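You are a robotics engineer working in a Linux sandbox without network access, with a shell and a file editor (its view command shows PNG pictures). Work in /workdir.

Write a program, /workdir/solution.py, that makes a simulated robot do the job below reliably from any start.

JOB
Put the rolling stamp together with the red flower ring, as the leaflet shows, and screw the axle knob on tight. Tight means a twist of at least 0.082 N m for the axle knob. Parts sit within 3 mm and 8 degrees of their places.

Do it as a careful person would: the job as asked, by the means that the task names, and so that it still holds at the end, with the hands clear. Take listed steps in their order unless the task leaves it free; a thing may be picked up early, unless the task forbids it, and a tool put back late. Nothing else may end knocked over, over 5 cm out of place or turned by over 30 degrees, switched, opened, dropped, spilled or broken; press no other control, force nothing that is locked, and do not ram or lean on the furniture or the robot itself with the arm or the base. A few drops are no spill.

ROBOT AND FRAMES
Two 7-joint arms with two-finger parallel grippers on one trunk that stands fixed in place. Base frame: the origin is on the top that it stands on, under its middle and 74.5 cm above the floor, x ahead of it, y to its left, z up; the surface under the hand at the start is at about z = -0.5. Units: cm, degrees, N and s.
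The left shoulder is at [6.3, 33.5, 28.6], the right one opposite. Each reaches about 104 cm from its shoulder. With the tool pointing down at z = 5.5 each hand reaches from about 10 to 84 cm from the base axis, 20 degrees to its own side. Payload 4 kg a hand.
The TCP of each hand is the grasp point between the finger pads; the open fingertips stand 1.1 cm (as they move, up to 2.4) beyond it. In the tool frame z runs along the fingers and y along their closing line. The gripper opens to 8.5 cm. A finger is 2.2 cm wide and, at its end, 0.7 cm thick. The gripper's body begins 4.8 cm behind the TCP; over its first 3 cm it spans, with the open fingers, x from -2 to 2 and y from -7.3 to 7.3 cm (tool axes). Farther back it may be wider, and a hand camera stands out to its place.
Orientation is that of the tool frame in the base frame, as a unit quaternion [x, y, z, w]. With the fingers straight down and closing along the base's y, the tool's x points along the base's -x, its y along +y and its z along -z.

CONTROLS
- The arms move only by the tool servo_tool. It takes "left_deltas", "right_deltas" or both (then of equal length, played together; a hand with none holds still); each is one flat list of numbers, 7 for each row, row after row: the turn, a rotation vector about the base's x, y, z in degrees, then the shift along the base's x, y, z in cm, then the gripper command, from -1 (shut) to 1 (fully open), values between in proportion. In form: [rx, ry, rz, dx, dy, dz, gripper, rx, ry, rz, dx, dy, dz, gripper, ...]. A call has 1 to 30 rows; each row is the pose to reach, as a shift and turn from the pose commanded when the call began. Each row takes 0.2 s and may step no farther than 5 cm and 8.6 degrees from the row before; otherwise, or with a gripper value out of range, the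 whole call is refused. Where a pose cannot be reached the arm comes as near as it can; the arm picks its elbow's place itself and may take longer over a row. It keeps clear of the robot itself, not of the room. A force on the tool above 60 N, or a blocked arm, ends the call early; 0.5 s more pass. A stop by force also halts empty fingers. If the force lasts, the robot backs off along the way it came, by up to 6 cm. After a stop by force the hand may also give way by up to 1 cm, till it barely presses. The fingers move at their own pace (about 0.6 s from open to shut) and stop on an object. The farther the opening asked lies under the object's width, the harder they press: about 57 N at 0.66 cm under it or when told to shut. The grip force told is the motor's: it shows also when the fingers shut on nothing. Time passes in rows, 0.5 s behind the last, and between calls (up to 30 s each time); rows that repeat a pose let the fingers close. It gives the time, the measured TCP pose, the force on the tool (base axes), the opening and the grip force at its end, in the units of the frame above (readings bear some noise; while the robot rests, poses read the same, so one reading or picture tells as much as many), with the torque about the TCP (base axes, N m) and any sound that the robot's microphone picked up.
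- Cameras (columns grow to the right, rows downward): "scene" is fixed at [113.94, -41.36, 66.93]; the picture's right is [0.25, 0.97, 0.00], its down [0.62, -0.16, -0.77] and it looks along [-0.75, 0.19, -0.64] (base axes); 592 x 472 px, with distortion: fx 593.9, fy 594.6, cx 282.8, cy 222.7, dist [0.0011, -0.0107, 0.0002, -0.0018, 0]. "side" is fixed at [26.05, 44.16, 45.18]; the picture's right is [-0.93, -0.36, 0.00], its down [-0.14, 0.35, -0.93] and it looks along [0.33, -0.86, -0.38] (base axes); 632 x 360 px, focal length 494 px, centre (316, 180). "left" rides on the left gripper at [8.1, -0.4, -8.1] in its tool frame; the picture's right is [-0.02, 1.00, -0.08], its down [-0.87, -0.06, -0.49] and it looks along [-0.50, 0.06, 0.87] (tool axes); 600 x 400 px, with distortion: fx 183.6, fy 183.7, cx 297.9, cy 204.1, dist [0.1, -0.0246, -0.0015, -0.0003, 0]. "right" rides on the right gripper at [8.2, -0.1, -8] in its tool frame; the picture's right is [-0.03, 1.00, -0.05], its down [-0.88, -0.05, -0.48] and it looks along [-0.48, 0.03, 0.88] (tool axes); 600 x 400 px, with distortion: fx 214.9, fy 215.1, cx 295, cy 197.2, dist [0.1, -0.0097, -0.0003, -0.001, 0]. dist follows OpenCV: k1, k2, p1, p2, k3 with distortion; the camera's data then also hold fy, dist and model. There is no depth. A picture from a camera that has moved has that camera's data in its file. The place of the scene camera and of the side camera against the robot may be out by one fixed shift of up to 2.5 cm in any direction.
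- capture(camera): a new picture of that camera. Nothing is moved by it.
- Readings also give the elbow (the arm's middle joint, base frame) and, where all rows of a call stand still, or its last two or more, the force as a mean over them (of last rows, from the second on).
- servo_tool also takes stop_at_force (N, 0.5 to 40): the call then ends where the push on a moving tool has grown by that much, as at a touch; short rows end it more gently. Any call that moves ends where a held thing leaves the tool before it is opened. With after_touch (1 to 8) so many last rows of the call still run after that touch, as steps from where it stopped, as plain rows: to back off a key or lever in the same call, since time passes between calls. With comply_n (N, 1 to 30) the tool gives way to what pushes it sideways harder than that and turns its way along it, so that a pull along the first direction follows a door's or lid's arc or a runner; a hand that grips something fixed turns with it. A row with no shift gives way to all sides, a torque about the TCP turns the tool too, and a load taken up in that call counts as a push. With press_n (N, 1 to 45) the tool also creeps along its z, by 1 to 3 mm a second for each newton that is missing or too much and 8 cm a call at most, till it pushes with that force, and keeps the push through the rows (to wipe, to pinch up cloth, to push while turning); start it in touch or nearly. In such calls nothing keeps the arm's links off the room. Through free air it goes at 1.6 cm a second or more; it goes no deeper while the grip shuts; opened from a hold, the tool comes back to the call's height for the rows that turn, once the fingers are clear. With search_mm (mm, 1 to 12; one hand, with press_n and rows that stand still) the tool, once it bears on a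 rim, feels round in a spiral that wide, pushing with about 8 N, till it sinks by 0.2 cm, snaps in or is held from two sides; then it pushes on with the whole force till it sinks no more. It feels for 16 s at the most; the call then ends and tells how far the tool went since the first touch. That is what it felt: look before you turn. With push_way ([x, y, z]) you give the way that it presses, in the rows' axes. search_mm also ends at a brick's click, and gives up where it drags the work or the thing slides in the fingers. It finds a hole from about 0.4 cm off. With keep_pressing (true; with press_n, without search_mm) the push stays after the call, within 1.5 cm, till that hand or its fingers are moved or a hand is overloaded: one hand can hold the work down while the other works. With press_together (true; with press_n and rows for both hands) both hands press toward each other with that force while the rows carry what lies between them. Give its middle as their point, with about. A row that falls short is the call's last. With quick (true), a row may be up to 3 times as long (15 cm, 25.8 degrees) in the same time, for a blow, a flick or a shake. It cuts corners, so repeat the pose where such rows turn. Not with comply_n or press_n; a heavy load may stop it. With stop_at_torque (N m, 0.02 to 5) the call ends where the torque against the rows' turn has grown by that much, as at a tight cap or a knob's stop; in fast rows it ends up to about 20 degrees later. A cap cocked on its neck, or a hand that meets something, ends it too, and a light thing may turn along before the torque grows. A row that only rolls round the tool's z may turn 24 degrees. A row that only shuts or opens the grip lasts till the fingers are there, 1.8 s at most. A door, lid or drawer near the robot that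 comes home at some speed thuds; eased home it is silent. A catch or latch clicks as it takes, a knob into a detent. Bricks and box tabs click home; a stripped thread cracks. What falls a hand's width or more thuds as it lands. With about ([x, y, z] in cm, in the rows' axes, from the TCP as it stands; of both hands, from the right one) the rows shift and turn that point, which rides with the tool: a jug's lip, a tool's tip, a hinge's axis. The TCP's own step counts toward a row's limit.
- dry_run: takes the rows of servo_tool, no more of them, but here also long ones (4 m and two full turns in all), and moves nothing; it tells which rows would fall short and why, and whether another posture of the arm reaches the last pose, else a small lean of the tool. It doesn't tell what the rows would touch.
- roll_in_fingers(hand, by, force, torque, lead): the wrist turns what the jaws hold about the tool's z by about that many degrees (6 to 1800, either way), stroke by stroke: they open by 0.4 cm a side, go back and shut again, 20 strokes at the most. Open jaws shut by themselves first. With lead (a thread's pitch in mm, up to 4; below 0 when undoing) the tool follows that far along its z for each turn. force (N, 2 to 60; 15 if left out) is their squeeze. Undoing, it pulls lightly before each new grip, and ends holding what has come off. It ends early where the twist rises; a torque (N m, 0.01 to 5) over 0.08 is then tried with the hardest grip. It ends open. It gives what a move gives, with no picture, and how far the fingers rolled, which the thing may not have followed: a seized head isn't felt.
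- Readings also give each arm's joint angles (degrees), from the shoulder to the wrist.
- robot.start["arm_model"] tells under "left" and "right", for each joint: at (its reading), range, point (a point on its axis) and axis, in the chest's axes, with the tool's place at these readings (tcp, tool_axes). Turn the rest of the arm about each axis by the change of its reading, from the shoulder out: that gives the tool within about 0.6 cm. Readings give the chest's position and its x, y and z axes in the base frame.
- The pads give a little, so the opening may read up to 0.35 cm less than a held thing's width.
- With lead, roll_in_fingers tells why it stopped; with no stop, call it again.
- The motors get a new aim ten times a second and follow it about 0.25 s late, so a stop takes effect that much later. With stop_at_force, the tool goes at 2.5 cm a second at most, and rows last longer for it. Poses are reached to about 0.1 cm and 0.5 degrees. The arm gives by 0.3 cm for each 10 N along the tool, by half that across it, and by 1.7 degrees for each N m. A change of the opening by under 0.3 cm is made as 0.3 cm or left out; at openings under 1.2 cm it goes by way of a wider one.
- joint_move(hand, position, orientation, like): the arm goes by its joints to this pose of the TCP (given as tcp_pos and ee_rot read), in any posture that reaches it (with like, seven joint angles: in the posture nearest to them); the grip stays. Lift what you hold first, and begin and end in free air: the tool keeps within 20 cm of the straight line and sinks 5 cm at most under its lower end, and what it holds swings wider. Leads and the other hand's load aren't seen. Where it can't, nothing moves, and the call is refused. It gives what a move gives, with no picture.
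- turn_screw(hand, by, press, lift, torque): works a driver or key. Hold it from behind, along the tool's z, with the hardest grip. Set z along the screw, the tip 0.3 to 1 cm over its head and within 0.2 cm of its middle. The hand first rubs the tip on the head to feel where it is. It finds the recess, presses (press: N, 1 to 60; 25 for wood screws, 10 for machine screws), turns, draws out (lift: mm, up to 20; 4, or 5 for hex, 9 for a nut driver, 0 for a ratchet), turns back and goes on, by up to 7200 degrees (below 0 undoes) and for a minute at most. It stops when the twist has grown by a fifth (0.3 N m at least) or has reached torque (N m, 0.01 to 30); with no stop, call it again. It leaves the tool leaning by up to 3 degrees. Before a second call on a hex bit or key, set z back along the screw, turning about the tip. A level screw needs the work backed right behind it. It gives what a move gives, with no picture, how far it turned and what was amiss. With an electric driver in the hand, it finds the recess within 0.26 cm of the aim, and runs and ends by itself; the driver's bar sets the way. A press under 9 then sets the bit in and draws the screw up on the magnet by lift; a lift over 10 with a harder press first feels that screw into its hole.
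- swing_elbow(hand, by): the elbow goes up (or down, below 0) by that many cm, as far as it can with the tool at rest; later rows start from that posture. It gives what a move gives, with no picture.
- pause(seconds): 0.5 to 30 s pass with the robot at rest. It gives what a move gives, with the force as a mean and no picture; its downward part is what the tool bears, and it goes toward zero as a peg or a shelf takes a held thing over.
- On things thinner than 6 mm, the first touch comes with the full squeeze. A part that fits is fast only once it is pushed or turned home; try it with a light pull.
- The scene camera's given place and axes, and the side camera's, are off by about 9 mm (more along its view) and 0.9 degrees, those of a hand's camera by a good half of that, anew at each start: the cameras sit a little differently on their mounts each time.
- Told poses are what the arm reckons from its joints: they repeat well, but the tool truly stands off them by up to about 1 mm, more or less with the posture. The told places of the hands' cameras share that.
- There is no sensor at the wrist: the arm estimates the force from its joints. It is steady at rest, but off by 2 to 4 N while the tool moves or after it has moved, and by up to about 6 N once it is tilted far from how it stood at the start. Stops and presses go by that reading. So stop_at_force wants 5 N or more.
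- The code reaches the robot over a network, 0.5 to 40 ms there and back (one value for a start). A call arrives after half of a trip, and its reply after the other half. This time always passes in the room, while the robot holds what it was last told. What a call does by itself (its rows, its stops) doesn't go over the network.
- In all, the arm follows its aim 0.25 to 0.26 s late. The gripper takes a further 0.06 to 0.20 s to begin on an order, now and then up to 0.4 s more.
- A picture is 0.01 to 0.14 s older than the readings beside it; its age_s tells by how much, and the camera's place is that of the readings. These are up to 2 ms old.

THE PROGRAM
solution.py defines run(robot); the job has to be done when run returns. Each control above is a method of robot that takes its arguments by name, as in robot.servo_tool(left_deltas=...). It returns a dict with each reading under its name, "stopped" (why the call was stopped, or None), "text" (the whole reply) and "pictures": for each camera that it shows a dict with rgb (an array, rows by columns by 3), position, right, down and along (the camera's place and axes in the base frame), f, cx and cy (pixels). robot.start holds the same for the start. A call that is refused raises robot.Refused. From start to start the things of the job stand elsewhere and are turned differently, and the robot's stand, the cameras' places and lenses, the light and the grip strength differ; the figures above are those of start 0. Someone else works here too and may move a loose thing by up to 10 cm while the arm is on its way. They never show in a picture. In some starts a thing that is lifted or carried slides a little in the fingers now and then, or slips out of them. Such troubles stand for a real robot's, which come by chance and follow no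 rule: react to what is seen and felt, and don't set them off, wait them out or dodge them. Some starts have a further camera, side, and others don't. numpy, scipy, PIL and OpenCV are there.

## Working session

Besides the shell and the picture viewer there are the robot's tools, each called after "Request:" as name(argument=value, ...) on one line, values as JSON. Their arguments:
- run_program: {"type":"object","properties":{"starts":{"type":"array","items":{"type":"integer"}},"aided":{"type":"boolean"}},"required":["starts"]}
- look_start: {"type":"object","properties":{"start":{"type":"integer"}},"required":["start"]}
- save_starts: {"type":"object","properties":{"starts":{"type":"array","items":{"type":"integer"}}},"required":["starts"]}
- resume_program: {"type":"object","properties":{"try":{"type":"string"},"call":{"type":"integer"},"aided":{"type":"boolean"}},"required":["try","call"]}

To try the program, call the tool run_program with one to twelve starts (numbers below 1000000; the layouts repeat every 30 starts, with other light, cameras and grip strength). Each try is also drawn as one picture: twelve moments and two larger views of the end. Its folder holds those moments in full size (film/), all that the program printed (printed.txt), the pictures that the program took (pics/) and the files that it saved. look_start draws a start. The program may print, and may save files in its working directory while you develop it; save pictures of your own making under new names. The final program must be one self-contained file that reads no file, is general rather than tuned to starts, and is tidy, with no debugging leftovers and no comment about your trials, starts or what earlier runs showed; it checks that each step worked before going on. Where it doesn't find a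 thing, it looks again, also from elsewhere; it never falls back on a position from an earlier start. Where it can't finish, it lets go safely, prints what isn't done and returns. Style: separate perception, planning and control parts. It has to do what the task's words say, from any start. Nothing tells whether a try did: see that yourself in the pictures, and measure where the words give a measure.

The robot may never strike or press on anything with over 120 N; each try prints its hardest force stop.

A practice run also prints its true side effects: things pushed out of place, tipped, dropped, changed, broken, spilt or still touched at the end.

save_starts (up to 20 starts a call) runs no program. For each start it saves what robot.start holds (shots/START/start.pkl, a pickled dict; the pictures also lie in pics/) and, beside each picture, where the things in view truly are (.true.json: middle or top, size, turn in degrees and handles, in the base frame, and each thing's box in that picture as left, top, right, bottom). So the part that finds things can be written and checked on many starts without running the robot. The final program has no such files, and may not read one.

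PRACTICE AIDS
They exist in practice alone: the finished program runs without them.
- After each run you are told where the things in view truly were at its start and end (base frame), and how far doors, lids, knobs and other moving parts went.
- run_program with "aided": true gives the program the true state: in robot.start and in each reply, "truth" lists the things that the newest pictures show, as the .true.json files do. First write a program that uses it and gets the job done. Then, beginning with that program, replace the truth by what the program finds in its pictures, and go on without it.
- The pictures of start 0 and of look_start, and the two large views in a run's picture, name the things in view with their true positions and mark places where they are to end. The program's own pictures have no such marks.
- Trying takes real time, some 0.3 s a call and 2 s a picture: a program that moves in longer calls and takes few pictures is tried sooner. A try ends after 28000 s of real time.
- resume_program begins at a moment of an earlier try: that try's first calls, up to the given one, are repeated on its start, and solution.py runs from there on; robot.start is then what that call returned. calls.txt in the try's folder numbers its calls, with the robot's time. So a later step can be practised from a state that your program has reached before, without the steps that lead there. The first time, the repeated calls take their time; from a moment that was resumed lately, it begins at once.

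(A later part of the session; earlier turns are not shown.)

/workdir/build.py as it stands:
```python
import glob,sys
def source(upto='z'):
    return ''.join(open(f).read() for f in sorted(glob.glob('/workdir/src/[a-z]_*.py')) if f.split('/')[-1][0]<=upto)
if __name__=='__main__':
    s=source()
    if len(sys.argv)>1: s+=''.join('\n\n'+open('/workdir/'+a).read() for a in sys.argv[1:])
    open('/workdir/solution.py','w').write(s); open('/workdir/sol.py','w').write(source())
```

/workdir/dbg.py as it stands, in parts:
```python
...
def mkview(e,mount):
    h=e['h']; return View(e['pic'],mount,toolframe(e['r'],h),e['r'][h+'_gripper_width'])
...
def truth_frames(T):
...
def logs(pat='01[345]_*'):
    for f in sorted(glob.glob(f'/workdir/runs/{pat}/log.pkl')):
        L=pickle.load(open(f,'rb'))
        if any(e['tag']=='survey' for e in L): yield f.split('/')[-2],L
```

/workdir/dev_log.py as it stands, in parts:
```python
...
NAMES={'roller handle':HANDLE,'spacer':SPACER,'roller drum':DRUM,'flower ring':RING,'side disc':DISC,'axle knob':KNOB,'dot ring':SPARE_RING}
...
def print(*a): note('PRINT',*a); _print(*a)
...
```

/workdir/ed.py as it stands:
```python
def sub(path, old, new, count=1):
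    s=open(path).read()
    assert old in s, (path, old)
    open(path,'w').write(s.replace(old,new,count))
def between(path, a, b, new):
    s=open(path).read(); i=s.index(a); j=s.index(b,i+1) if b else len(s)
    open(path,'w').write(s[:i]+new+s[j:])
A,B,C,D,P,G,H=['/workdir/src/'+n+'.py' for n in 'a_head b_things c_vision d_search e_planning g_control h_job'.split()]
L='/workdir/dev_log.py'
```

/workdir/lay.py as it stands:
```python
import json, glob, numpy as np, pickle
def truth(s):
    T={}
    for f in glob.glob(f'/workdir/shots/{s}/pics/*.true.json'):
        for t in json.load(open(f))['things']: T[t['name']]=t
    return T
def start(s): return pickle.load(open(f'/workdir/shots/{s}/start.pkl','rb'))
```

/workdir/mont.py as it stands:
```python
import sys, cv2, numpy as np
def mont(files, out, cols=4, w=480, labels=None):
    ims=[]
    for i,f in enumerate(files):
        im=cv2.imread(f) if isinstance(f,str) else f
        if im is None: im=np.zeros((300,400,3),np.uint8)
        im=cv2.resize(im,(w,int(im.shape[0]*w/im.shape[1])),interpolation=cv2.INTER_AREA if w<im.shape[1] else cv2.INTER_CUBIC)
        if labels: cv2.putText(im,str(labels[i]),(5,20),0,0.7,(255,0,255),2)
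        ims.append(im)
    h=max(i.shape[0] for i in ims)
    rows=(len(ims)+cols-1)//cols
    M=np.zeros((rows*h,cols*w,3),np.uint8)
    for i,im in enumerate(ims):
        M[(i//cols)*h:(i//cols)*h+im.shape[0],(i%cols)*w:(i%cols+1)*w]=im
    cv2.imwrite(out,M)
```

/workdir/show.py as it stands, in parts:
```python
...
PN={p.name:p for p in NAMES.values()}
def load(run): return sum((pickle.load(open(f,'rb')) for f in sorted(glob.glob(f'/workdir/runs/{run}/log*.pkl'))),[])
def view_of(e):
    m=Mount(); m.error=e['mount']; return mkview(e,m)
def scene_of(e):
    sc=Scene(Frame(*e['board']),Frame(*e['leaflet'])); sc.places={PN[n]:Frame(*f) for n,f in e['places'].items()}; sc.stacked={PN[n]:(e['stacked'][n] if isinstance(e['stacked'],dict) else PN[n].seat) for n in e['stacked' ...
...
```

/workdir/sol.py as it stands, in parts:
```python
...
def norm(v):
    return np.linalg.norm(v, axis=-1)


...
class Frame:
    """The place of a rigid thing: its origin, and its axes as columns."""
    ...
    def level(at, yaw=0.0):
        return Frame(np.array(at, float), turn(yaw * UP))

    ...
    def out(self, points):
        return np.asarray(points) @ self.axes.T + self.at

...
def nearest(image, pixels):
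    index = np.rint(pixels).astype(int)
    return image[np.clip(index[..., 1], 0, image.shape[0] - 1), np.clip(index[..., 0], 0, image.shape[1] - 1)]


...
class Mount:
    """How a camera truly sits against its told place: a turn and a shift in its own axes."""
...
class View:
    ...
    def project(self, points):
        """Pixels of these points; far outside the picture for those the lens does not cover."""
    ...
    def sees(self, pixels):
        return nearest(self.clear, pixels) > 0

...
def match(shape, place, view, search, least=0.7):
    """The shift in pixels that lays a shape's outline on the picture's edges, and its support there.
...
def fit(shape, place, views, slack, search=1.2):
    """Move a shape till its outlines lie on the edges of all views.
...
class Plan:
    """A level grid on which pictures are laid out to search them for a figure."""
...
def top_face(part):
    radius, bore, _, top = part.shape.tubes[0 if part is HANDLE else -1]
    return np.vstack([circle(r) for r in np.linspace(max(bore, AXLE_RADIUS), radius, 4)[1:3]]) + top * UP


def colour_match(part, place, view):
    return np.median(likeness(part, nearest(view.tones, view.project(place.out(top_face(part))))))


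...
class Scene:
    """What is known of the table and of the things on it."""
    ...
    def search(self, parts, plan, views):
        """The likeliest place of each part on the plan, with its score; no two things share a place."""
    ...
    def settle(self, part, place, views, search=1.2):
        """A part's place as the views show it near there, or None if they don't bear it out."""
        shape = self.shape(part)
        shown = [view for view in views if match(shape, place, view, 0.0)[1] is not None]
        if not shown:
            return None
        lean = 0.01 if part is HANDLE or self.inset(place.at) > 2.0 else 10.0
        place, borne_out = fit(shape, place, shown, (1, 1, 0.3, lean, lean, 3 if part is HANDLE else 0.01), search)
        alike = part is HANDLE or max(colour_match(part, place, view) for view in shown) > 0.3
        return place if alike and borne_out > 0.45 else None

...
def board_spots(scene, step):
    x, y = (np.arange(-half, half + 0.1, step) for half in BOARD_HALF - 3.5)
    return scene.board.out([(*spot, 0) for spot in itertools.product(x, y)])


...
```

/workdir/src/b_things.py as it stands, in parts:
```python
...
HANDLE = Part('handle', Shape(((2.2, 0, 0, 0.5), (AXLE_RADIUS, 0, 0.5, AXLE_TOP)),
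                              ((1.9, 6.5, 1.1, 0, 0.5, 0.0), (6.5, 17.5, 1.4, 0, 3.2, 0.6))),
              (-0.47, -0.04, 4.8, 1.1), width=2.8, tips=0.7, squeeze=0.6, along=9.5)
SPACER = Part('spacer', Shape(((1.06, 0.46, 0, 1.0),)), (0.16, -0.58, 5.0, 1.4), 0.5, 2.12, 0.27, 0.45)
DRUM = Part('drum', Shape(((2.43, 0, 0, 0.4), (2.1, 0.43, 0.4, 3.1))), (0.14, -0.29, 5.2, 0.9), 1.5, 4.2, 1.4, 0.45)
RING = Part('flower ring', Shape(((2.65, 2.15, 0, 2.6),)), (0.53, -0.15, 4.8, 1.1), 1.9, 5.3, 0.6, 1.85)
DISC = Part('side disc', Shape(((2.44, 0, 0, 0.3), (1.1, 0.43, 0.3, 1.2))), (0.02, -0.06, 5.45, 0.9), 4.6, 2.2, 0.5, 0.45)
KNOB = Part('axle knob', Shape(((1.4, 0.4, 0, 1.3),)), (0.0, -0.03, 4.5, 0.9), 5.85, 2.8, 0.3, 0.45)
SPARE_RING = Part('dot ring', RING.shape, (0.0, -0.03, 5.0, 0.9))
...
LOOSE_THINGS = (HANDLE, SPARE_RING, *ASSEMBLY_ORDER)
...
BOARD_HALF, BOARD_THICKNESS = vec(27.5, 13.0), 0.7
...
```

```bash
cd /workdir && export OMP_NUM_THREADS=1 && cat dbg.py && ls runs | tail -30 && cat > t14.py <<'E'
from show import *
L=load(sys.argv[1])
for e in L:
    if not e['board'] or not(int(sys.argv[2])<=e['n']<=int(sys.argv[3])): continue
    sc=scene_of(e); v=view_of(e)
    if RING not in sc.places: continue
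    p=sc.places[RING]
    if match(RING.shape,p,v,0.0)[1] is None: continue
    q,s=fit(RING.shape,p,[v],(1,1,.3,.01,.01,.01))
    t=nearest(v.tones,v.project(q.out(top_face(RING))))
    r,g,b=np.median(t,0)
    print(e['n'],e['stack'][-2:],'support %.2f colour %.2f'%(s,colour_match(RING,q,v)),np.round([r-g,b-g,(r+g+b)/3],2), np.round(np.exp([r,g,b])-25))
E
python t14.py 029_start6 0 130
```

```text
import numpy as np, cv2, pickle
from sol import *
from mont import mont
def toolframe(r,h): return Frame(np.array(r[h+'_tcp_pos'],float),Rotation.from_quat(r[h+'_ee_rot']).as_matrix())
def mkview(e,mount):
    h=e['h']; return View(e['pic'],mount,toolframe(e['r'],h),e['r'][h+'_gripper_width'])
def draw(view,shape,place,half=55,k=4,mask=True):
    c=view.project(place.out(shape.height/2*UP)); 
    M=np.float32([[k,0,k*(half-c[0])],[0,k,k*(half-c[1])]])
    im=cv2.warpAffine(np.clip(view.rgb,0,255).astype(np.uint8)[...,::-1].copy(),M,(int(2*half*k),)*2,flags=cv2.INTER_CUBIC)
    im=(255*(im/255.)**0.7).astype(np.uint8)
    if mask:
        m=cv2.warpAffine(view.clear,M,(int(2*half*k),)*2); cs,_=cv2.findContours(m,cv2.RETR_LIST,cv2.CHAIN_APPROX_NONE); cv2.drawContours(im,cs,-1,(255,200,0),1)
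    p,n=Outline.of(shape,place,view).seen(place,view)
    for q in (p-c+half)*k: cv2.circle(im,(int(q[0]*4),int(q[1]*4)),4,(0,255,0),-1,cv2.LINE_AA,2)
    return im
NAMES={'roller handle':HANDLE,'spacer':SPACER,'roller drum':DRUM,'flower ring':RING,'side disc':DISC,'axle knob':KNOB,'dot ring':SPARE_RING}
def truth_frames(T):
    out={}
    for n,t in T.items():
        at=vec(*t['centre'][:2],t['foot_top_z'][0])
        if n=='roller handle': at=at-7.65*way(t['yaw'])
        if n=='project board': at[2]=t['foot_top_z'][1]
        if 'leaflet' in n: at=at-9.65*way(t['yaw']+90)
        out[n]=Frame.level(at,t['yaw'])
    return out
def resid(shape,pl,v):
    o=Outline.of(shape,pl,v); p,n=o.seen(pl,v); f,w=find_edges(v,p,n,2.0); r=((f-p)*n).sum(1)
    return least_squares(lambda q:w*(n@q[:2]+q[2]-r),[0,0,0],loss='cauchy',f_scale=0.3).x
import glob
def logs(pat='01[345]_*'):
    for f in sorted(glob.glob(f'/workdir/runs/{pat}/log.pkl')):
        L=pickle.load(open(f,'rb'))
        if any(e['tag']=='survey' for e in L): yield f.split('/')[-2],L
022_start0
022_start9
023_start0
023_start11
024_start0
024_start10
024_start5
024_start9
025_start0
025_start1
025_start11
025_start16
025_start2
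025_start3
026_start11
027_start0
028_start12
028_start13
028_start16
028_start2
028_start4
028_start6
028_start7
028_start8
029_start12
029_start16
029_start2
029_start4
029_start6
029_start7
26 ['locate', 'look_from'] support 0.89 colour 0.32 [0.75 0.05 4.94] [203.  82.  87.]
46 ['measure_axle', 'look_from'] support 0.89 colour 0.28 [0.79 0.06 4.74] [166.  61.  67.]
56 ['measure_axle', 'look_from'] support 0.90 colour 0.28 [0.79 0.06 4.77] [171.  64.  69.]
75 ['locate', 'look_from'] support 0.90 colour 0.33 [0.75 0.05 4.9 ] [194.  78.  83.]
83 ['measure_axle', 'look_from'] support 0.89 colour 0.26 [0.79 0.06 4.85] [187.  71.  77.]
93 ['measure_axle', 'look_from'] support 0.90 colour 0.28 [0.79 0.07 4.78] [173.  65.  71.]
99 ['locate', 'look_from'] support 0.96 colour 0.20 [0.83 0.09 4.88] [196.  72.  80.]
101 ['locate', 'look_from'] support 0.85 colour 0.17 [0.8  0.04 4.42] [114.  38.  40.]
103 ['look_round', 'look_from'] support 0.97 colour 0.27 [0.78 0.06 5.05] [232.  93. 101.]
105 ['look_round', 'look_from'] support 0.95 colour 0.27 [0.79 0.06 5.01] [223.  87.  95.]
107 ['look_round', 'look_from'] support 0.96 colour 0.29 [0.77 0.06 4.96] [209.  83.  90.]
111 ['look_round', 'look_from'] support 0.64 colour 0.29 [0.76 0.06 4.88] [188.  75.  81.]
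113 ['look_round', 'look_from'] support 0.95 colour 0.33 [0.77 0.05 4.98] [213.  86.  92.]
121 ['locate', 'look_from'] support 0.96 colour 0.20 [0.83 0.08 4.93] [208.  77.  86.]
123 ['locate', 'look_from'] support 0.87 colour 0.18 [0.79 0.05 4.41] [113.  37.  41.]
125 ['look_round', 'look_from'] support 0.97 colour 0.30 [0.76 0.06 4.99] [215.  87.  93.]
127 ['look_round', 'look_from'] support 0.95 colour 0.31 [0.77 0.05 4.91] [199.  78.  84.]
129 ['look_round', 'look_from'] support 0.96 colour 0.28 [0.77 0.06 5.  ] [218.  88.  94.]
```

```bash
cd /workdir && export OMP_NUM_THREADS=1 && ls runs | head -80 | tr '\n' ' '; cat dev_collect.py | head -60; cat > t15.py <<'E'
from show import *
import os
def tint(t):
    r,g,b=np.median(t,0); return [r-g,b-g,(r+g+b)/3]
for d in sorted(glob.glob('runs/02[4589]_*')):
    run=d.split('/')[1]
    try: L=load(run)
    except Exception as ex: print(run,ex); continue
    T={}
    for e in L:
        if not e['board'] or not e['places']: continue
        sc=scene_of(e); v=view_of(e)
        for p,pl in sc.places.items():
            if p is HANDLE and sc.stacked: continue
            s=match(p.shape,pl,v,0.0)[1]
            if s is None or s<0.5: continue
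            T.setdefault(p.name,[]).append(tint(nearest(v.tones,v.project(pl.out(top_face(p))))))
        px=v.project(board_spots(sc,2.0)); px=px[v.sees(px)]
        if len(px)>20: T.setdefault('board',[]).append(tint(nearest(v.tones,px)))
    if T: print(run,' | '.join('%s %s'%(n[:5],' '.join('%.2f'%x for x in np.median(T[n],0))) for n in sorted(T)))
E
python t15.py
```

```text
003_start0 004_start9 005_start9 006_start9 007_start9 008_start9 009_start9 010_start9 011_start9 012_start9 013_start0 013_start21 013_start3 014_start31 014_start32 014_start34 014_start35 014_start36 014_start37 014_start38 014_start39 014_start40 014_start41 014_start42 014_start43 015_start44 015_start45 015_start46 015_start47 015_start48 015_start49 015_start50 015_start51 015_start52 015_start53 015_start54 015_start55 016_start9 017_start0 017_start11 017_start6 017_start9 018_start0 018_start11 018_start6 018_start9 019_start0 019_start11 019_start9 020_start0 020_start9 021_start0 021_start9 022_start0 022_start9 023_start0 023_start11 024_start0 024_start10 024_start5 024_start9 025_start0 025_start1 025_start11 025_start16 025_start2 025_start3 026_start11 027_start0 028_start12 028_start13 028_start16 028_start2 028_start4 028_start6 028_start7 028_start8 029_start12 029_start16 029_start2 import pickle, json
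def truth_frames(T):
    out={}
    for n,t in T.items():
        at=vec(*t['centre'][:2],t['foot_top_z'][0])
        if n=='roller handle': at=at-7.65*way(t['yaw'])
        if n=='project board': at[2]=t['foot_top_z'][1]
        if 'leaflet' in n: at=at-9.65*way(t['yaw']+90)
        out[n]=Frame.level(at,t['yaw'])
    return out
NAMES={'roller handle':HANDLE,'spacer':SPACER,'roller drum':DRUM,'flower ring':RING,'side disc':DISC,'axle knob':KNOB,'dot ring':SPARE_RING}
def run(robot):
    LOG=[]; T={t['name']:t for t in robot.start['truth']}
    def snap(arm,tag,cam=None):
        r=robot.capture(camera=cam or arm.side); T.update({t['name']:t for t in r['truth']})
        LOG.append(dict(tag=tag,pic=r['pictures'][cam or arm.side],r={k:v for k,v in arm.reading.items() if k not in('pictures','truth')},h=arm.side,truth=dict(T)))
    arms={s:Arm(robot,s) for s in('left','right')}
    LOG.append(dict(tag='start',start=robot.start))
    try:
        for a in arms.values():
            az=a.limb.azimuth(a.tool.at); p=a.limb.shoulder+50*way(az); p[2]=HIGH
            a.reset_posture(Pose(p,az,25)); a.follow([a.pose]); snap(a,'overview')
        import sys,os; sys.path.insert(0,'/workdir'); import lay
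        for n,t in lay.truth(int(os.getcwd().split('start')[-1])%30).items(): T.setdefault(n,t)
        F=truth_frames(T); board=F['project board']; z0=board.at[2]
        w,o=sorted(arms.values(),key=lambda a:a.limb.distance(board.at))
        def obst(other):
            P=[p for n,f in F.items() if n in NAMES for p in posts(NAMES[n].shape,f)]+[(0,0,8,100)]+[(*a.limb.shoulder[:2],4.6,20) for a in arms.values()]
            B=other.limb.balls(other.pose,8.5)+(0,0,0,2)
            return Obstacles(z0,np.array(P),B,F['rolling stamp leaflet'])
        az=o.limb.azimuth(o.pose.at); p=o.limb.shoulder+34*way(az); p[2]=HIGH
        o.go(o.limb.within_reach(Pose(p,az)))
        snap(w,'scene','scene')
        def travel(goal):
            R=route(w.limb,w.pose,goal,obst(o),8.5,lowest=z0+9.5)
            if R is None: print('no route',goal); return False
            ok=w.follow(R,settle=2)
            if not ok: print(len(R),ok,(w.tool.at-goal.at).round(2),round(goal.tilt),w._read('joint angles'),w.reading['stopped'])
            return ok
        for x in (24,8,-8,-24):
            pt=board.out((x,0,0)); L=plan_looks(w.limb,pt,[(0,0,18)],obst(o),8.5,z0+12)
            if L is None: print('no look',x); continue
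            travel(L[0]); snap(w,'survey')
        F=truth_frames(T)
        cand=[n for n in NAMES if n in F and n not in('spacer',)]
        tg=min(cand,key=lambda n:abs(w.limb.distance(F[n].at)-46)+max(0,22+F['rolling stamp leaflet'].into(F[n].at)[1])); pt=F[tg].at
        az=w.limb.azimuth(pt)
        for dh,tilt,spot in [(-80,0,(7,8,11)),(-80,0,(0,-7,11)),(-40,0,(4,0,11)),(0,0,(8,0,22)),(0,22,(0,6,12)),(0,22,(8,-6,12)),(0,0,(8,0,11)),(0,0,(-2,0,11)),(0,-22,(8,6,12)),(0,-22,(0,-6,12)),(40,0,(4,0,11)),(80,0,(0,7,11)),(80,0,(7,-8,11))]:
            g=Pose.placing(vec(*spot),pt,az+dh,tilt); g=g.at_height(max(g.at[2],z0+10))
            if room(w.limb,g,obst(o),8.5)<1: continue
            if travel(g): snap(w,'cal '+tg)
    finally:
        pickle.dump(LOG,open('log.pkl','wb'))
024_start0 board 0.05 -0.13 5.31 | dot r 0.02 0.00 4.99 | drum 0.17 -0.30 5.09 | flowe 0.53 -0.17 4.30 | handl -0.26 0.02 4.91 | side  0.04 -0.05 5.52 | space 0.19 -0.66 4.73
024_start10 board 0.01 -0.19 5.31 | dot r -0.03 -0.05 5.21 | flowe 0.58 0.04 4.42 | handl -0.52 -0.10 4.91 | side  -0.00 -0.09 5.53
024_start5 axle  0.07 -0.03 4.27 | board 0.09 -0.13 5.09 | dot r 0.05 -0.02 5.05 | drum 0.19 -0.27 5.16 | flowe 0.55 -0.17 4.41 | handl -0.30 0.01 4.90 | side  0.08 -0.08 5.36 | space 0.28 -0.67 4.80
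024_start9 axle  0.08 0.03 4.48 | board 0.12 -0.09 5.21 | flowe 0.68 -0.18 4.30
025_start0 axle  0.03 -0.01 4.61 | board 0.05 -0.13 5.25 | dot r 0.02 0.00 5.03 | drum 0.17 -0.30 5.09 | flowe 0.53 -0.16 4.55 | handl -0.36 0.02 4.80 | side  0.04 -0.06 5.50 | space 0.11 -0.52 5.01
025_start1 axle  0.07 0.01 4.28 | board 0.11 -0.13 5.16 | dot r 0.08 0.00 4.77 | drum 0.27 -0.22 4.93 | flowe 0.77 0.03 4.60 | handl -0.29 0.01 4.63 | side  0.10 -0.03 5.51 | space 0.24 -0.51 4.73
025_start11 axle  -0.04 -0.03 4.46 | board -0.00 -0.15 5.18 | dot r -0.06 -0.02 5.18 | drum 0.13 -0.26 5.30 | flowe 0.59 -0.07 4.83 | handl -0.42 -0.01 4.77 | side  -0.05 -0.07 5.53 | space 0.18 -0.64 5.11
025_start16 axle  0.02 -0.05 4.21 | board 0.05 -0.21 5.15 | dot r 0.00 -0.08 4.96 | drum 0.20 -0.29 5.11 | flowe 0.63 -0.43 4.56 | handl -0.43 -0.05 4.63 | side  0.01 -0.10 5.22 | space 0.25 -0.61 4.75
025_start2 axle  0.07 -0.04 4.35 | board 0.12 -0.13 5.07 | dot r 0.06 -0.03 5.09 | drum 0.24 -0.25 4.72 | flowe 0.62 -0.03 4.70 | handl -0.33 -0.05 4.61 | side  0.07 -0.09 5.21 | space 0.18 -0.48 4.91
025_start3 axle  0.05 -0.08 4.33 | board 0.09 -0.24 5.20 | dot r 0.04 -0.04 5.17 | drum 0.20 -0.37 5.05 | flowe 0.74 0.07 4.48 | handl -0.43 -0.07 4.83 | side  0.07 -0.11 5.31 | space 0.15 -0.45 4.93
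028_start16 axle  0.01 -0.05 4.30 | board 0.05 -0.21 5.18 | dot r 0.00 -0.08 4.97 | drum 0.20 -0.30 5.05 | flowe 0.63 -0.43 4.59 | handl -0.46 -0.05 4.62 | side  0.01 -0.10 5.26 | space 0.23 -0.63 4.91
028_start8 axle  -0.02 -0.07 4.31 | board -0.01 -0.17 5.10 | dot r -0.04 -0.07 4.52 | drum 0.14 -0.29 4.93 | flowe 0.53 -0.26 4.51 | handl -0.35 -0.08 4.58 | side  -0.02 -0.11 5.39 | space 0.07 -0.68 4.70
029_start12 axle  0.06 -0.13 4.23 | board 0.08 -0.25 5.12 | dot r 0.04 -0.11 5.12 | drum 0.22 -0.31 4.81 | flowe 0.67 -0.13 4.69 | handl -0.35 -0.10 4.50 | side  0.04 -0.13 5.36 | space 0.11 -0.55 4.82
029_start16 axle  0.02 -0.05 4.22 | board 0.05 -0.20 5.14 | dot r 0.00 -0.07 4.98 | drum 0.20 -0.28 5.06 | flowe 0.63 -0.42 4.58 | handl -0.44 -0.05 4.62 | side  0.02 -0.11 5.12 | space 0.25 -0.62 4.76
029_start2 axle  0.07 -0.04 4.43 | board 0.12 -0.13 5.10 | dot r 0.06 -0.02 5.11 | drum 0.25 -0.25 4.72 | flowe 0.62 -0.03 4.68 | handl -0.23 -0.05 4.62 | side  0.08 -0.10 5.14 | space 0.18 -0.48 4.92
029_start4 axle  0.07 -0.02 4.35 | board 0.10 -0.14 5.32 | dot r 0.07 -0.02 5.16 | drum 0.21 -0.27 4.90 | flowe 0.78 0.03 5.00 | handl -0.35 -0.00 4.75 | side  0.09 -0.06 5.49 | space 0.18 -0.35 4.96
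029_start6 axle  0.09 -0.04 4.47 | board 0.13 -0.14 5.30 | dot r 0.08 -0.03 5.16 | drum 0.24 -0.21 4.83 | flowe 0.78 0.06 4.93 | handl -0.30 -0.03 4.51 | side  0.08 -0.06 5.49 | space 0.24 -0.71 4.71
029_start7 axle  0.04 -0.03 4.53 | board 0.09 -0.17 5.23 | dot r 0.03 -0.03 5.04 | drum 0.22 -0.23 5.01 | flowe 0.80 -0.08 4.85 | handl -0.45 -0.11 4.43 | side  0.05 -0.07 5.41 | space 0.16 -0.62 4.90
```

```bash
cd /workdir && for f in t4 t5 t6 t8 t9 t10 t11 t12 t13; do echo "=== $f"; head -c 1500 $f.py; done
```

```text
=== t4
from dbg import *
import time, lay
for name,L in logs():
    S=[e for e in L if e['tag']=='survey']; m=Mount(); V=[mkview(e,m) for e in S]
    T=dict(lay.truth(int(name.split('start')[1])%30)); T.update(S[-1]['truth']); F=truth_frames(T)
    b=F['project board']; b=Frame.level((*b.at[:2],0),b.yaw)
    t=time.time(); plan=Plan(b,BOARD_HALF+12,0.15)
    taken=[p for n,q in NAMES.items() for p in posts(q.shape,F[n])]
    taken=[(x,y,r+1.5,t) for x,y,r,t in taken]
    out=[]
    for n,p in NAMES.items():
        pl,s=find_parts([p],plan,V,taken)[p]; 
        s1=max(find_parts([p],plan,[v],taken)[p][1] for v in V[1:3])
        out.append('%s %.2f %.2f'%(p.name[:4],s,s1))
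    print(name[4:],' | '.join(out))
=== t5
from dbg import *
import time, lay, sys, collections
def top_face(part):
    radius, bore, _, top = part.shape.tubes[0 if part is HANDLE else -1]
    return np.vstack([circle(r) for r in np.linspace(max(bore, 0.4), radius, 4)[1:3]])+top*UP
def verify(part,place,view):
    place,s=fit(part.shape,place,[view],(1,1,0.3,*( [1,1,3] if part is HANDLE else [12,12,0.01])),search=1.0)
    return place,s,np.median(likeness(part,nearest(view.tones,view.project(place.out(top_face(part))))))
R=collections.defaultdict(list)
for name,L in list(logs())[int(sys.argv[1])::2]:
    S=[e for e in L if e['tag']=='survey']; m=Mount(); V=[mkview(e,m) for e in S]
    T=dict(lay.truth(int(name.split('start')[1])%30)); T.update(S[-1]['truth']); F=truth_frames(T)
    b=F['project board']; b=Frame.level((*b.at[:2],0),b.yaw)
    t=time.time(); plan=Plan(b,BOARD_HALF+12,0.15)
    for n,p in NAMES.items():
        maps=[part_map(plan,v,p) for v in V]
        score=plan.pool(V,*zip(*maps),least=0.5)
        for k in range(3):
            i=score.argmax(); foot=plan.points.reshape(-1,3)[i]; near=norm(plan.points-foot)<1.5
            vi=np.argmax([mm[0][near].max() for mm in maps]); foot=plan.points[near][maps[vi][0][near].argmax()]
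            d=score.max(); score[norm(plan.points-foot)<3]=0
            pl,s,c=verify(p,Frame.level(foot,handle_yaw(foot,V) if p is HANDLE else 0),V[vi])
            who=[q for q in NAMES if norm((pl.at-F[q].at)[:2])<2.2]
            R[n].append((who[0] if who else '-',round(d,2)=== t6
from dbg import *
import time, lay, sys
np.set_printoptions(precision=2,suppress=True,linewidth=170,sign=' ')
rng=np.random.default_rng(0)
for name,L in list(logs())[int(sys.argv[1])::2]:
    S=[e for e in L if e['tag']=='survey']; C=[e for e in L if e['tag'].startswith('cal')]
    T=dict(lay.truth(int(name.split('start')[1])%30)); T.update(S[-1]['truth']); F=truth_frames(T)
    b=F['project board']; b0=Frame.level(b.at+(0.7,-0.6,-b.at[2]),b.yaw+0.8)
    m=Mount(); V=[mkview(e,m) for e in S+C[::2]]
    t=time.time()
    P={p:Frame.level(F[n].at*(1,1,0)+np.r_[rng.normal(0,0.4,2),0],F[n].yaw+1) for n,p in NAMES.items()}
    P=calibrate(m,P,V,1.8); e1=m.error.copy()
    P=calibrate(m,P,V,0.5); t=time.time()-t
    E=np.array([P[p].at-F[n].at for n,p in NAMES.items()])
    z=np.median([p.at[2] for p in P.values()])
    pl,s=fit(BOARD,Frame.level((*b0.at[:2],z),b0.yaw),V,(1.5,1.5,0.01,0.01,0.01,1.5),search=1.6)
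    print(name[9:],'err med',np.median(E,0),'xy',norm(E[:,:2]),m.error,'%.2f'%abs(e1-m.error).max(),'board',pl.at-b.at,'%.2f'%wrap(pl.yaw-b.yaw),'%.1fs'%t)
=== t8
from show import *
ims=[]
for run in ('018_start9','018_start0','018_start6','018_start11'):
  for e in load(run):
    if 'check_seat' in e['stack']:
        v=view_of(e); sc=scene_of(e); part=sc.stacked[-1]; seat=sc.places[HANDLE].shifted(part.seat*UP)
        pl,b=fit(part.shape,seat,[v],(0.03,0.03,1.0,3,3,0.001)); print(run,part.name,(pl.at-seat.at).round(2),b)
        ims.append(draw(v,sc.shape(HANDLE),sc.places[HANDLE],60,3.5))
mont(ims,'v/a.png',4,420)
=== t9
from show import *
L=load('018_start11'); e=[e for e in L if 'measure_axle' in e['stack'] and e['part']=='axle knob'][0]; sc=scene_of(e)
w,o=Limb(vec(6.3,-33.5,28.56)),Limb(vec(6.3,33.5,28.56))
ob=lambda *out:Obstacles(sc.board.at[2],np.array([(0,0,8,100),(6.3,-33.5,4.6,20),(6.3,33.5,4.6,20)]+sc.posts(*out)),sc.leaflet,1.0)
st=plan_station(w,o,sc.places[HANDLE],sc,ob(HANDLE)); print(st)
wp=over_axle(sc.places[HANDLE],st.heading); O=ob().beside(w,wp,2.35)
for d in (0,2,4,8,12): p=backed_off(st.hold,d); print(d,o.slack(p),O.clearance(o.balls(p,5.5)))
for d in (4,8,12,20): p=backed_off(st.hold).shifted(d*UP); print(d,o.slack(p),O.clearance(o.balls(p,5.5)))
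print(e['r']['left_tcp_pos'],e['r']['left_ee_rot'])
=== t10
from t7 import *
# survey routes for all layouts, rough leaflet
for s in range(30):
    W=world(s)
    if W is None: continue
    sc,arms=W; w,o=arms; sc.places={}
    park=o.limb.within_reach(Pose(vec(*(o.limb.shoulder+34*way(o.home))[:2],HIGH),o.home))
    ob=replace(obst(sc,arms),doubt=5.0).beside(o.limb,park,8.5)
    cur=Pose(vec(*(w.limb.shoulder+50*way(w.home))[:2],HIGH),w.home,25); out=[]; t=time.time()
    for x,*wish in SURVEY:
        p=plan_look(w.limb,sc.board.out((x,0,0)),(2,0,16),wish,ob,8.5)
        if p is None: out.append('None'); continue
        r=route(w.limb,cur,p,ob,8.5,np.zeros((0,3)),9.5)
        out.append('NOWAY' if r is None else '%d/%d'%(p.heading-w.limb.azimuth(p.at),p.tilt)); cur=p if r else cur
    print(s,out,'%.1f'%(time.time()-t))
=== t11
import glob,json,collections
c=collections.Counter()
for f in sorted(glob.glob('shots/*/pics/*scene.true.json')+glob.glob('shots/*/*scene.true.json')):
    T=json.load(open(f)); T=T if isinstance(T,list) else T.get('things',T)
    for t in T:
        c[t['name']]+=1
        if t.get('tilt',0)>2 and 'leaflet' not in t['name']: print(f.split('/')[1],t['name'],t['tilt'])
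print(c)
=== t12
from show import *
import sol
def setup(run,k=-1):
    e=load(run)[k]; sc=scene_of(e); s=1 if e['h']=='left' else -1
    W=Limb(vec(6.3,33.5*s,28.6),vec(40,33*s,30)); H=Limb(vec(6.3,-33.5*s,28.6),vec(40,-40*s,30))
    ob=lambda *out: Obstacles(sc.board.at[2],np.array([(0,0,8,100),(6.3,33.5,4.6,20),(6.3,-33.5,4.6,20)]+sc.posts(*out)),sc.leaflet,1.0)
    return e,sc,W,H,ob
if __name__=='__main__':
  e,sc,W,H,ob=setup('025_start2'); part=RING; pl=sc.places[part]; print({p.name:(f.at.round(1),round(f.tilt)) for p,f in sc.places.items()},sc.leaflet.at,sc.leaflet.yaw)
  R=[]
  for c,h,t in attitudes(W,pl.at):
    g,tips=gripping(part,pl,h,t,sc); o=part.width+1.6
    R.append(([round(room(W,p,ob(part),o),2) for p in (g,*looks_before(g,part,pl,sc.board.at[2]))],round(h),t,round(tips,2)))
  for r in sorted(R,key=lambda r:-min(r[0]))[:6]: print(r)
  for r in sorted(R,key=lambda r:-r[0][0])[:6]: print(r)
  e,sc,W,H,ob=setup('025_start16'); part=DISC; pl=sc.places[part]; print(pl.at,pl.tilt,bearing(pl.axes[:,2]))
  for g in grips(W,part,pl,sc,ob(part))[:5]: print(g,[round(room(W,p,ob(),3.8),2) for p in looks_before(g,part,pl,sc.board.at[2])],[round(W.slack(p),2) for p in looks_before(g,part,pl,sc.board.at[2])])
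=== t13
from show import *
def err(l,t): return t.into(l.at)[:2].round(1),round(wrap(l.yaw-t.yaw))
for name,L in logs():
    T={}
    for e in L: T.update(e.get('truth',{}))
    F=truth_frames(T)
    if 'rolling stamp leaflet' not in F: continue
    k=max(i for i,e in enumerate(L) if e['tag']=='survey')
    V=[mkview(e,Mount()) for e in L[:k+1] if 'pic' in e]
    print(name,len(V),L[0]['tag'],err(find_leaflet(F['project board'],V),F['rolling stamp leaflet']))
for s in (0,1,2,3,11,16):
    L=load(f'025_start{s}'); T={}
    for e in L: T.update(e.get('truth',{}))
    F=truth_frames(T); E=[e for e in L[:10]]; h=L[-1]['h']
    for e in E: e['mount']=L[-1]['mount']*(e['h']==h)
    print(s,err(find_leaflet(Frame(*L[-1]['board']),[view_of(e) for e in E]),F['rolling stamp leaflet']),'first',err(Frame(*L[3]['leaflet']),F['rolling stamp leaflet']),'was',err(Frame(*L[-1]['leaflet']),F['rolling stamp leaflet']))
```

```bash
cd /workdir && export OMP_NUM_THREADS=1 && cat > t16.py <<'E'
# survey search on all logs: margin of the true place over the best other place
from show import *
import lay
def tint(t):
    r,g,b=np.median(t,0); return [r-g,b-g,(r+g+b)/3]
def cases():
    for name,L in logs():
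        S=[e for e in L if e['tag']=='survey']; C=[e for e in L if e['tag'].startswith('cal')]
        T=dict(lay.truth(int(name.split('start')[1])%30)); T.update(S[-1]['truth']); yield name,S+C[::3],T
    seen=set()
    for d in sorted(glob.glob('runs/02[4-9]_*')+glob.glob('runs/03*'))[::-1]:
        name=d.split('/')[1]; s=int(name.split('start')[1])
        if s in seen or not glob.glob(d+'/log00.pkl'): continue
        L=pickle.load(open(d+'/log00.pkl','rb')); S=[e for e in L if 'survey' in e['stack']][:8]
        if not S: continue
        seen.add(s); T={}
        for e in S[::-1]: T.update(e['truth'])
        if 'project board' in T: yield name,S,T
TT={}
for name,S,T in list(cases())[int(sys.argv[1])::2]:
    F=truth_frames(T); V=[mkview(e,Mount()) for e in S]; b=F['project board']
    sc=Scene(Frame.level((*b.at[:2],0),b.yaw),F.get('rolling stamp leaflet',Frame.level((500,500,0))))
    R=sc.search(LOOSE_THINGS,Plan(sc.board,BOARD_HALF+13,0.15),V); out=[]
    for n,p in NAMES.items():
        if n not in F: continue
        d=norm((R[p][0].at-F[n].at)[:2]); out.append('%s %.2f%s'%(p.name[:4],R[p][1],' WRONG' if d>2 else ''))
        tt=[]
        for v in V:
            sh,s=match(p.shape,F[n],v,1.0)
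            if s and s>0.5: tt.append(tint(nearest(v.tones,v.project(F[n].out(top_face(p)))+sh)))
        if tt: TT.setdefault(p.name,[]).append(np.median(tt,0))
    print(name,' | '.join(out))
for n,t in TT.items(): print(n,np.min(t,0).round(2),np.median(t,0).round(2),np.max(t,0).round(2))
E
(python t16.py 0 > o0.txt 2>&1 &  python t16.py 1 > o1.txt 2>&1; wait); cat o0.txt o1.txt
```

```text
013_start0 hand 0.36 | spac 0.58 | drum 0.34 | flow 0.57 | side 0.59 | axle 0.46 | dot  0.55
014_start31 hand 0.40 | spac 0.28 | drum 0.31 | flow 0.39 | side 0.61 | axle 0.51 | dot  0.49
014_start35 hand 0.33 | spac 0.41 | drum 0.37 | flow 0.62 | side 0.59 | axle 0.55 | dot  0.53
014_start37 hand 0.43 | spac 0.56 | drum 0.38 | flow 0.62 | side 0.47 | axle 0.54 | dot  0.47
014_start39 hand 0.36 | spac 0.61 | drum 0.29 | flow 0.56 | side 0.57 | axle 0.55 | dot  0.47
014_start41 hand 0.32 | spac 0.45 | drum 0.34 | flow 0.58 | side 0.62 | axle 0.51 | dot  0.47
014_start43 hand 0.40 | spac 0.58 | drum 0.33 | flow 0.43 | side 0.48 | axle 0.45 | dot  0.45
015_start45 hand 0.39 | spac 0.51 | drum 0.40 | flow 0.50 | side 0.64 | axle 0.52 | dot  0.55
015_start48 hand 0.33 | spac 0.46 | drum 0.32 | flow 0.61 | side 0.52 | axle 0.52 | dot  0.50
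015_start50 hand 0.41 | spac 0.65 | drum 0.43 | flow 0.53 | side 0.47 | axle 0.57 | dot  0.60
015_start52 hand 0.29 | spac 0.36 | drum 0.35 | flow 0.44 | side 0.30 | axle 0.37 | dot  0.40
015_start54 hand 0.32 | spac 0.53 | drum 0.38 | flow 0.65 | side 0.66 | axle 0.61 | dot  0.67
029_start7 hand 0.39 | spac 0.43 | drum 0.30 | flow 0.34 | side 0.56 | axle 0.54 | dot  0.44
029_start4 hand 0.34 | spac 0.49 | drum 0.42 | flow 0.30 | side 0.52 | axle 0.50 | dot  0.43
029_start16 hand 0.34 | spac 0.50 | drum 0.32 | flow 0.35 | side 0.30 | axle 0.54 | dot  0.47
028_start8 hand 0.39 | spac 0.42 | drum 0.30 | flow 0.47 | side 0.55 | axle 0.60 | dot  0.46
025_start3 hand 0.33 | spac 0.53 | drum 0.37 | flow 0.31 | side 0.43 | axle 0.51 | dot  0.44
025_start1 hand 0.29 | spac 0.27 | drum 0.26 | flow 0.30 | side 0.61 | axle 0.57 | dot  0.34
024_start9 hand 0.30 | spac 0.63 | drum 0.41 | flow 0.45 | side 0.50 | axle 0.55 | dot  0.37
024_start10 hand 0.39 | spac 0.64 | drum 0.34 | flow 0.50 | side 0.57 | axle 0.52 | dot  0.42
handle [-0.6  -0.12  4.51] [-0.43 -0.04  4.76] [-0.27  0.1   5.13]
spacer [ 0.02 -0.76  4.51] [ 0.17 -0.6   4.97] [ 0.31 -0.3   5.45]
drum [ 0.03 -0.38  4.98] [ 0.16 -0.27  5.18] [ 0.28 -0.18  5.43]
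flower ring [ 0.42 -0.39  4.53] [ 0.57 -0.13  4.79] [0.74 0.05 5.05]
side disc [-0.08 -0.11  5.27] [ 0.02 -0.05  5.47] [0.09 0.01 5.61]
axle knob [-0.08 -0.08  4.22] [ 0.02 -0.02  4.45] [0.08 0.05 4.75]
dot ring [-0.1  -0.11  4.66] [ 0.01 -0.02  4.99] [0.08 0.05 5.25]
013_start3 hand 0.33 | spac 0.50 | drum 0.36 | flow 0.40 | side 0.36 | axle 0.48 | dot  0.42
014_start34 hand 0.46 | spac 0.60 | drum 0.46 | flow 0.56 | side 0.53 | axle 0.64 | dot  0.56
014_start36 hand 0.45 | spac 0.55 | drum 0.42 | flow 0.64 | side 0.54 | axle 0.54 | dot  0.54
014_start38 hand 0.29 | spac 0.64 | drum 0.33 | flow 0.47 | side 0.59 | axle 0.59 | dot  0.50
014_start40 hand 0.32 | spac 0.52 | drum 0.28 | flow 0.41 | side 0.45 | axle 0.43 | dot  0.35
014_start42 hand 0.41 | spac 0.46 | drum 0.34 | flow 0.61 | side 0.49 | axle 0.63 | dot  0.45
015_start44 hand 0.32 | spac 0.49 | drum 0.31 | flow 0.48 | side 0.42 | axle 0.54 | dot  0.41
015_start46 hand 0.46 | spac 0.61 | drum 0.38 | flow 0.51 | side 0.41 | axle 0.59 | dot  0.51
015_start49 hand 0.41 | spac 0.68 | drum 0.37 | flow 0.54 | side 0.39 | axle 0.56 | dot  0.52
015_start51 hand 0.37 | spac 0.58 | drum 0.43 | flow 0.62 | side 0.47 | axle 0.61 | dot  0.60
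015_start53 hand 0.44 | spac 0.63 | drum 0.36 | flow 0.42 | side 0.53 | axle 0.60 | dot  0.38
015_start55 hand 0.35 | spac 0.55 | drum 0.32 | flow 0.66 | side 0.63 | axle 0.53 | dot  0.49
029_start6 hand 0.34 | spac 0.57 | drum 0.35 | flow 0.24 | side 0.51 | axle 0.58 | dot  0.41
029_start2 hand 0.34 | spac 0.47 | drum 0.31 | flow 0.41 | side 0.38 | axle 0.56 | dot  0.38
029_start12 hand 0.39 | spac 0.62 | drum 0.26 | flow 0.41 | side 0.47 | axle 0.50 | dot  0.36
028_start13 hand 0.38 | spac 0.54 | drum 0.44 | flow 0.62 | side 0.59 | axle 0.61 | dot  0.59
025_start11 hand 0.30 | spac 0.49 | drum 0.24 | flow 0.38 | side 0.38 | axle 0.44 | dot  0.31
025_start0 hand 0.44 | spac 0.44 | drum 0.31 | flow 0.54 | side 0.61 | axle 0.61 | dot  0.46
024_start5 hand 0.26 | spac 0.37 | drum 0.27 | flow 0.53 | side 0.39 | axle 0.51 | dot  0.44
handle [-0.62 -0.19  4.4 ] [-0.44 -0.02  4.82] [-0.31  0.07  5.01]
spacer [ 0.01 -0.81  4.72] [ 0.16 -0.6   5.06] [ 0.33 -0.41  5.48]
drum [ 0.09 -0.43  5.05] [ 0.16 -0.27  5.25] [ 0.24 -0.17  5.44]
flower ring [ 0.46 -0.34  4.6 ] [ 0.58 -0.15  4.78] [0.77 0.07 4.97]
side disc [-0.05 -0.19  5.15] [ 0.02 -0.08  5.42] [ 0.09 -0.    5.62]
axle knob [-0.06 -0.14  4.35] [-0.   -0.04  4.47] [0.09 0.03 4.69]
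dot ring [-0.06 -0.13  4.75] [-0.01 -0.05  5.03] [0.09 0.05 5.23]
```

```bash
cd /workdir && export OMP_NUM_THREADS=1 && python - <<'E'
from ed import *
sub(B,"(0.53, -0.15, 4.8, 1.1)","(0.63, -0.15, 4.75, 1.25)")
sub(B,"(0.16, -0.58, 5.0, 1.4)","(0.17, -0.56, 4.9, 1.4)")
sub(B,"(0.14, -0.29, 5.2, 0.9)","(0.17, -0.29, 5.1, 0.95)")
sub(B,"(0.0, -0.03, 4.5, 0.9)","(0.02, -0.04, 4.4, 0.95)")
sub(B,"(-0.47, -0.04, 4.8, 1.1)","(-0.44, -0.04, 4.75, 1.1)")
sub(D,"for view in shown) > 0.3","for view in shown) > 0.15")
E
python build.py dev_log.py; (python t16.py 0 > o0.txt 2>&1 &  python t16.py 1 > o1.txt 2>&1; wait); cat o0.txt o1.txt | grep -c WRONG; cat o0.txt o1.txt | grep start | awk '{for(i=3;i<=NF;i+=3){if(m[i]==""||$i<m[i])m[i]=$i}} END{for(i=3;i<=21;i+=3)printf "%s ",m[i]}'; cat > t17.py <<'E'
# colour match and support of the pictures that locate used
from show import *
for d in sorted(glob.glob('runs/02[589]_*')):
    run=d.split('/')[1]; L=load(run); out=[]
    for a,b,c in zip(L,L[1:],L[2:]):
        if c['stack'][-1]=='take' and c['part']:
            p=PN[c['part']]; sc=scene_of(b); V=[view_of(a),view_of(b)]; pl=sc.places[p]
            V=[v for v in V if match(p.shape,pl,v,0.0)[1] is not None]
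            q,s=fit(p.shape,pl,V,(1,1,.3,.01,.01,.01))
            out.append('%s %.2f c%.2f'%(p.name[:4],s,max(colour_match(p,q,v) for v in V)))
    if out: print(run,' | '.join(out))
E
python t17.py
```

```text
0
0.27 0.30 0.24 0.39 0.30 0.36 0.31 025_start0 spac 0.86 c0.99 | drum 0.69 c1.00 | flow 0.81 c0.99 | side 0.65 c1.00 | side 0.60 c1.00 | axle 0.74 c0.97
025_start1 spac 0.44 c0.99 | spac 0.70 c0.96 | drum 0.71 c0.92 | drum 0.63 c0.92 | flow 0.84 c0.78 | side 0.71 c0.97 | axle 0.62 c0.98
025_start11 spac 0.89 c0.99 | spac 0.79 c0.89 | drum 0.66 c0.91 | flow 0.87 c0.98 | flow 0.84 c0.99 | side 0.70 c0.98 | axle 0.69 c0.84 | axle 0.79 c0.87
025_start16 spac 0.68 c0.64 | drum 0.62 c1.00 | flow 0.78 c0.81
025_start2 spac 0.71 c0.57 | drum 0.66 c0.96
025_start3 spac 0.70 c0.81 | drum 0.64 c0.99 | flow 0.66 c0.72 | flow 0.87 c0.78 | side 0.57 c0.97 | side 0.60 c1.00 | axle 0.80 c0.96 | axle 0.68 c0.96
028_start16 spac 0.76 c0.56 | drum 0.69 c1.00 | flow 0.80 c0.80 | flow 0.89 c0.79
028_start8 spac 0.81 c0.71 | drum 0.67 c0.96 | flow 0.87 c0.89 | side 0.76 c0.99 | axle 0.74 c0.99
029_start12 spac 0.72 c0.71 | drum 0.61 c1.00 | flow 0.85 c0.99 | flow 0.85 c0.99 | side 0.57 c0.98 | axle 0.79 c0.79 | axle 0.72 c0.98
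029_start16 spac 0.69 c0.63 | drum 0.60 c1.00 | flow 0.79 c0.79 | side 0.47 c0.84 | side 0.55 c0.98 | axle 0.67 c1.00 | axle 0.64 c1.00
029_start2 spac 0.76 c0.58 | drum 0.64 c0.96 | flow 0.77 c0.97 | flow 0.85 c0.98 | side 0.71 c0.81 | side 0.57 c0.98 | axle 0.76 c0.99
029_start4 spac 0.71 c0.67 | drum 0.65 c0.96 | drum 0.55 c0.88 | flow 0.81 c0.77 | side 0.66 c0.97 | axle 0.76 c1.00 | axle 0.77 c0.91
029_start6 spac 0.78 c0.95 | drum 0.66 c0.94 | drum 0.69 c0.92
029_start7 spac 0.72 c0.74 | spac 0.73 c0.70 | drum 0.64 c0.96 | flow 0.84 c0.81 | side 0.66 c0.99 | axle 0.73 c1.00
```

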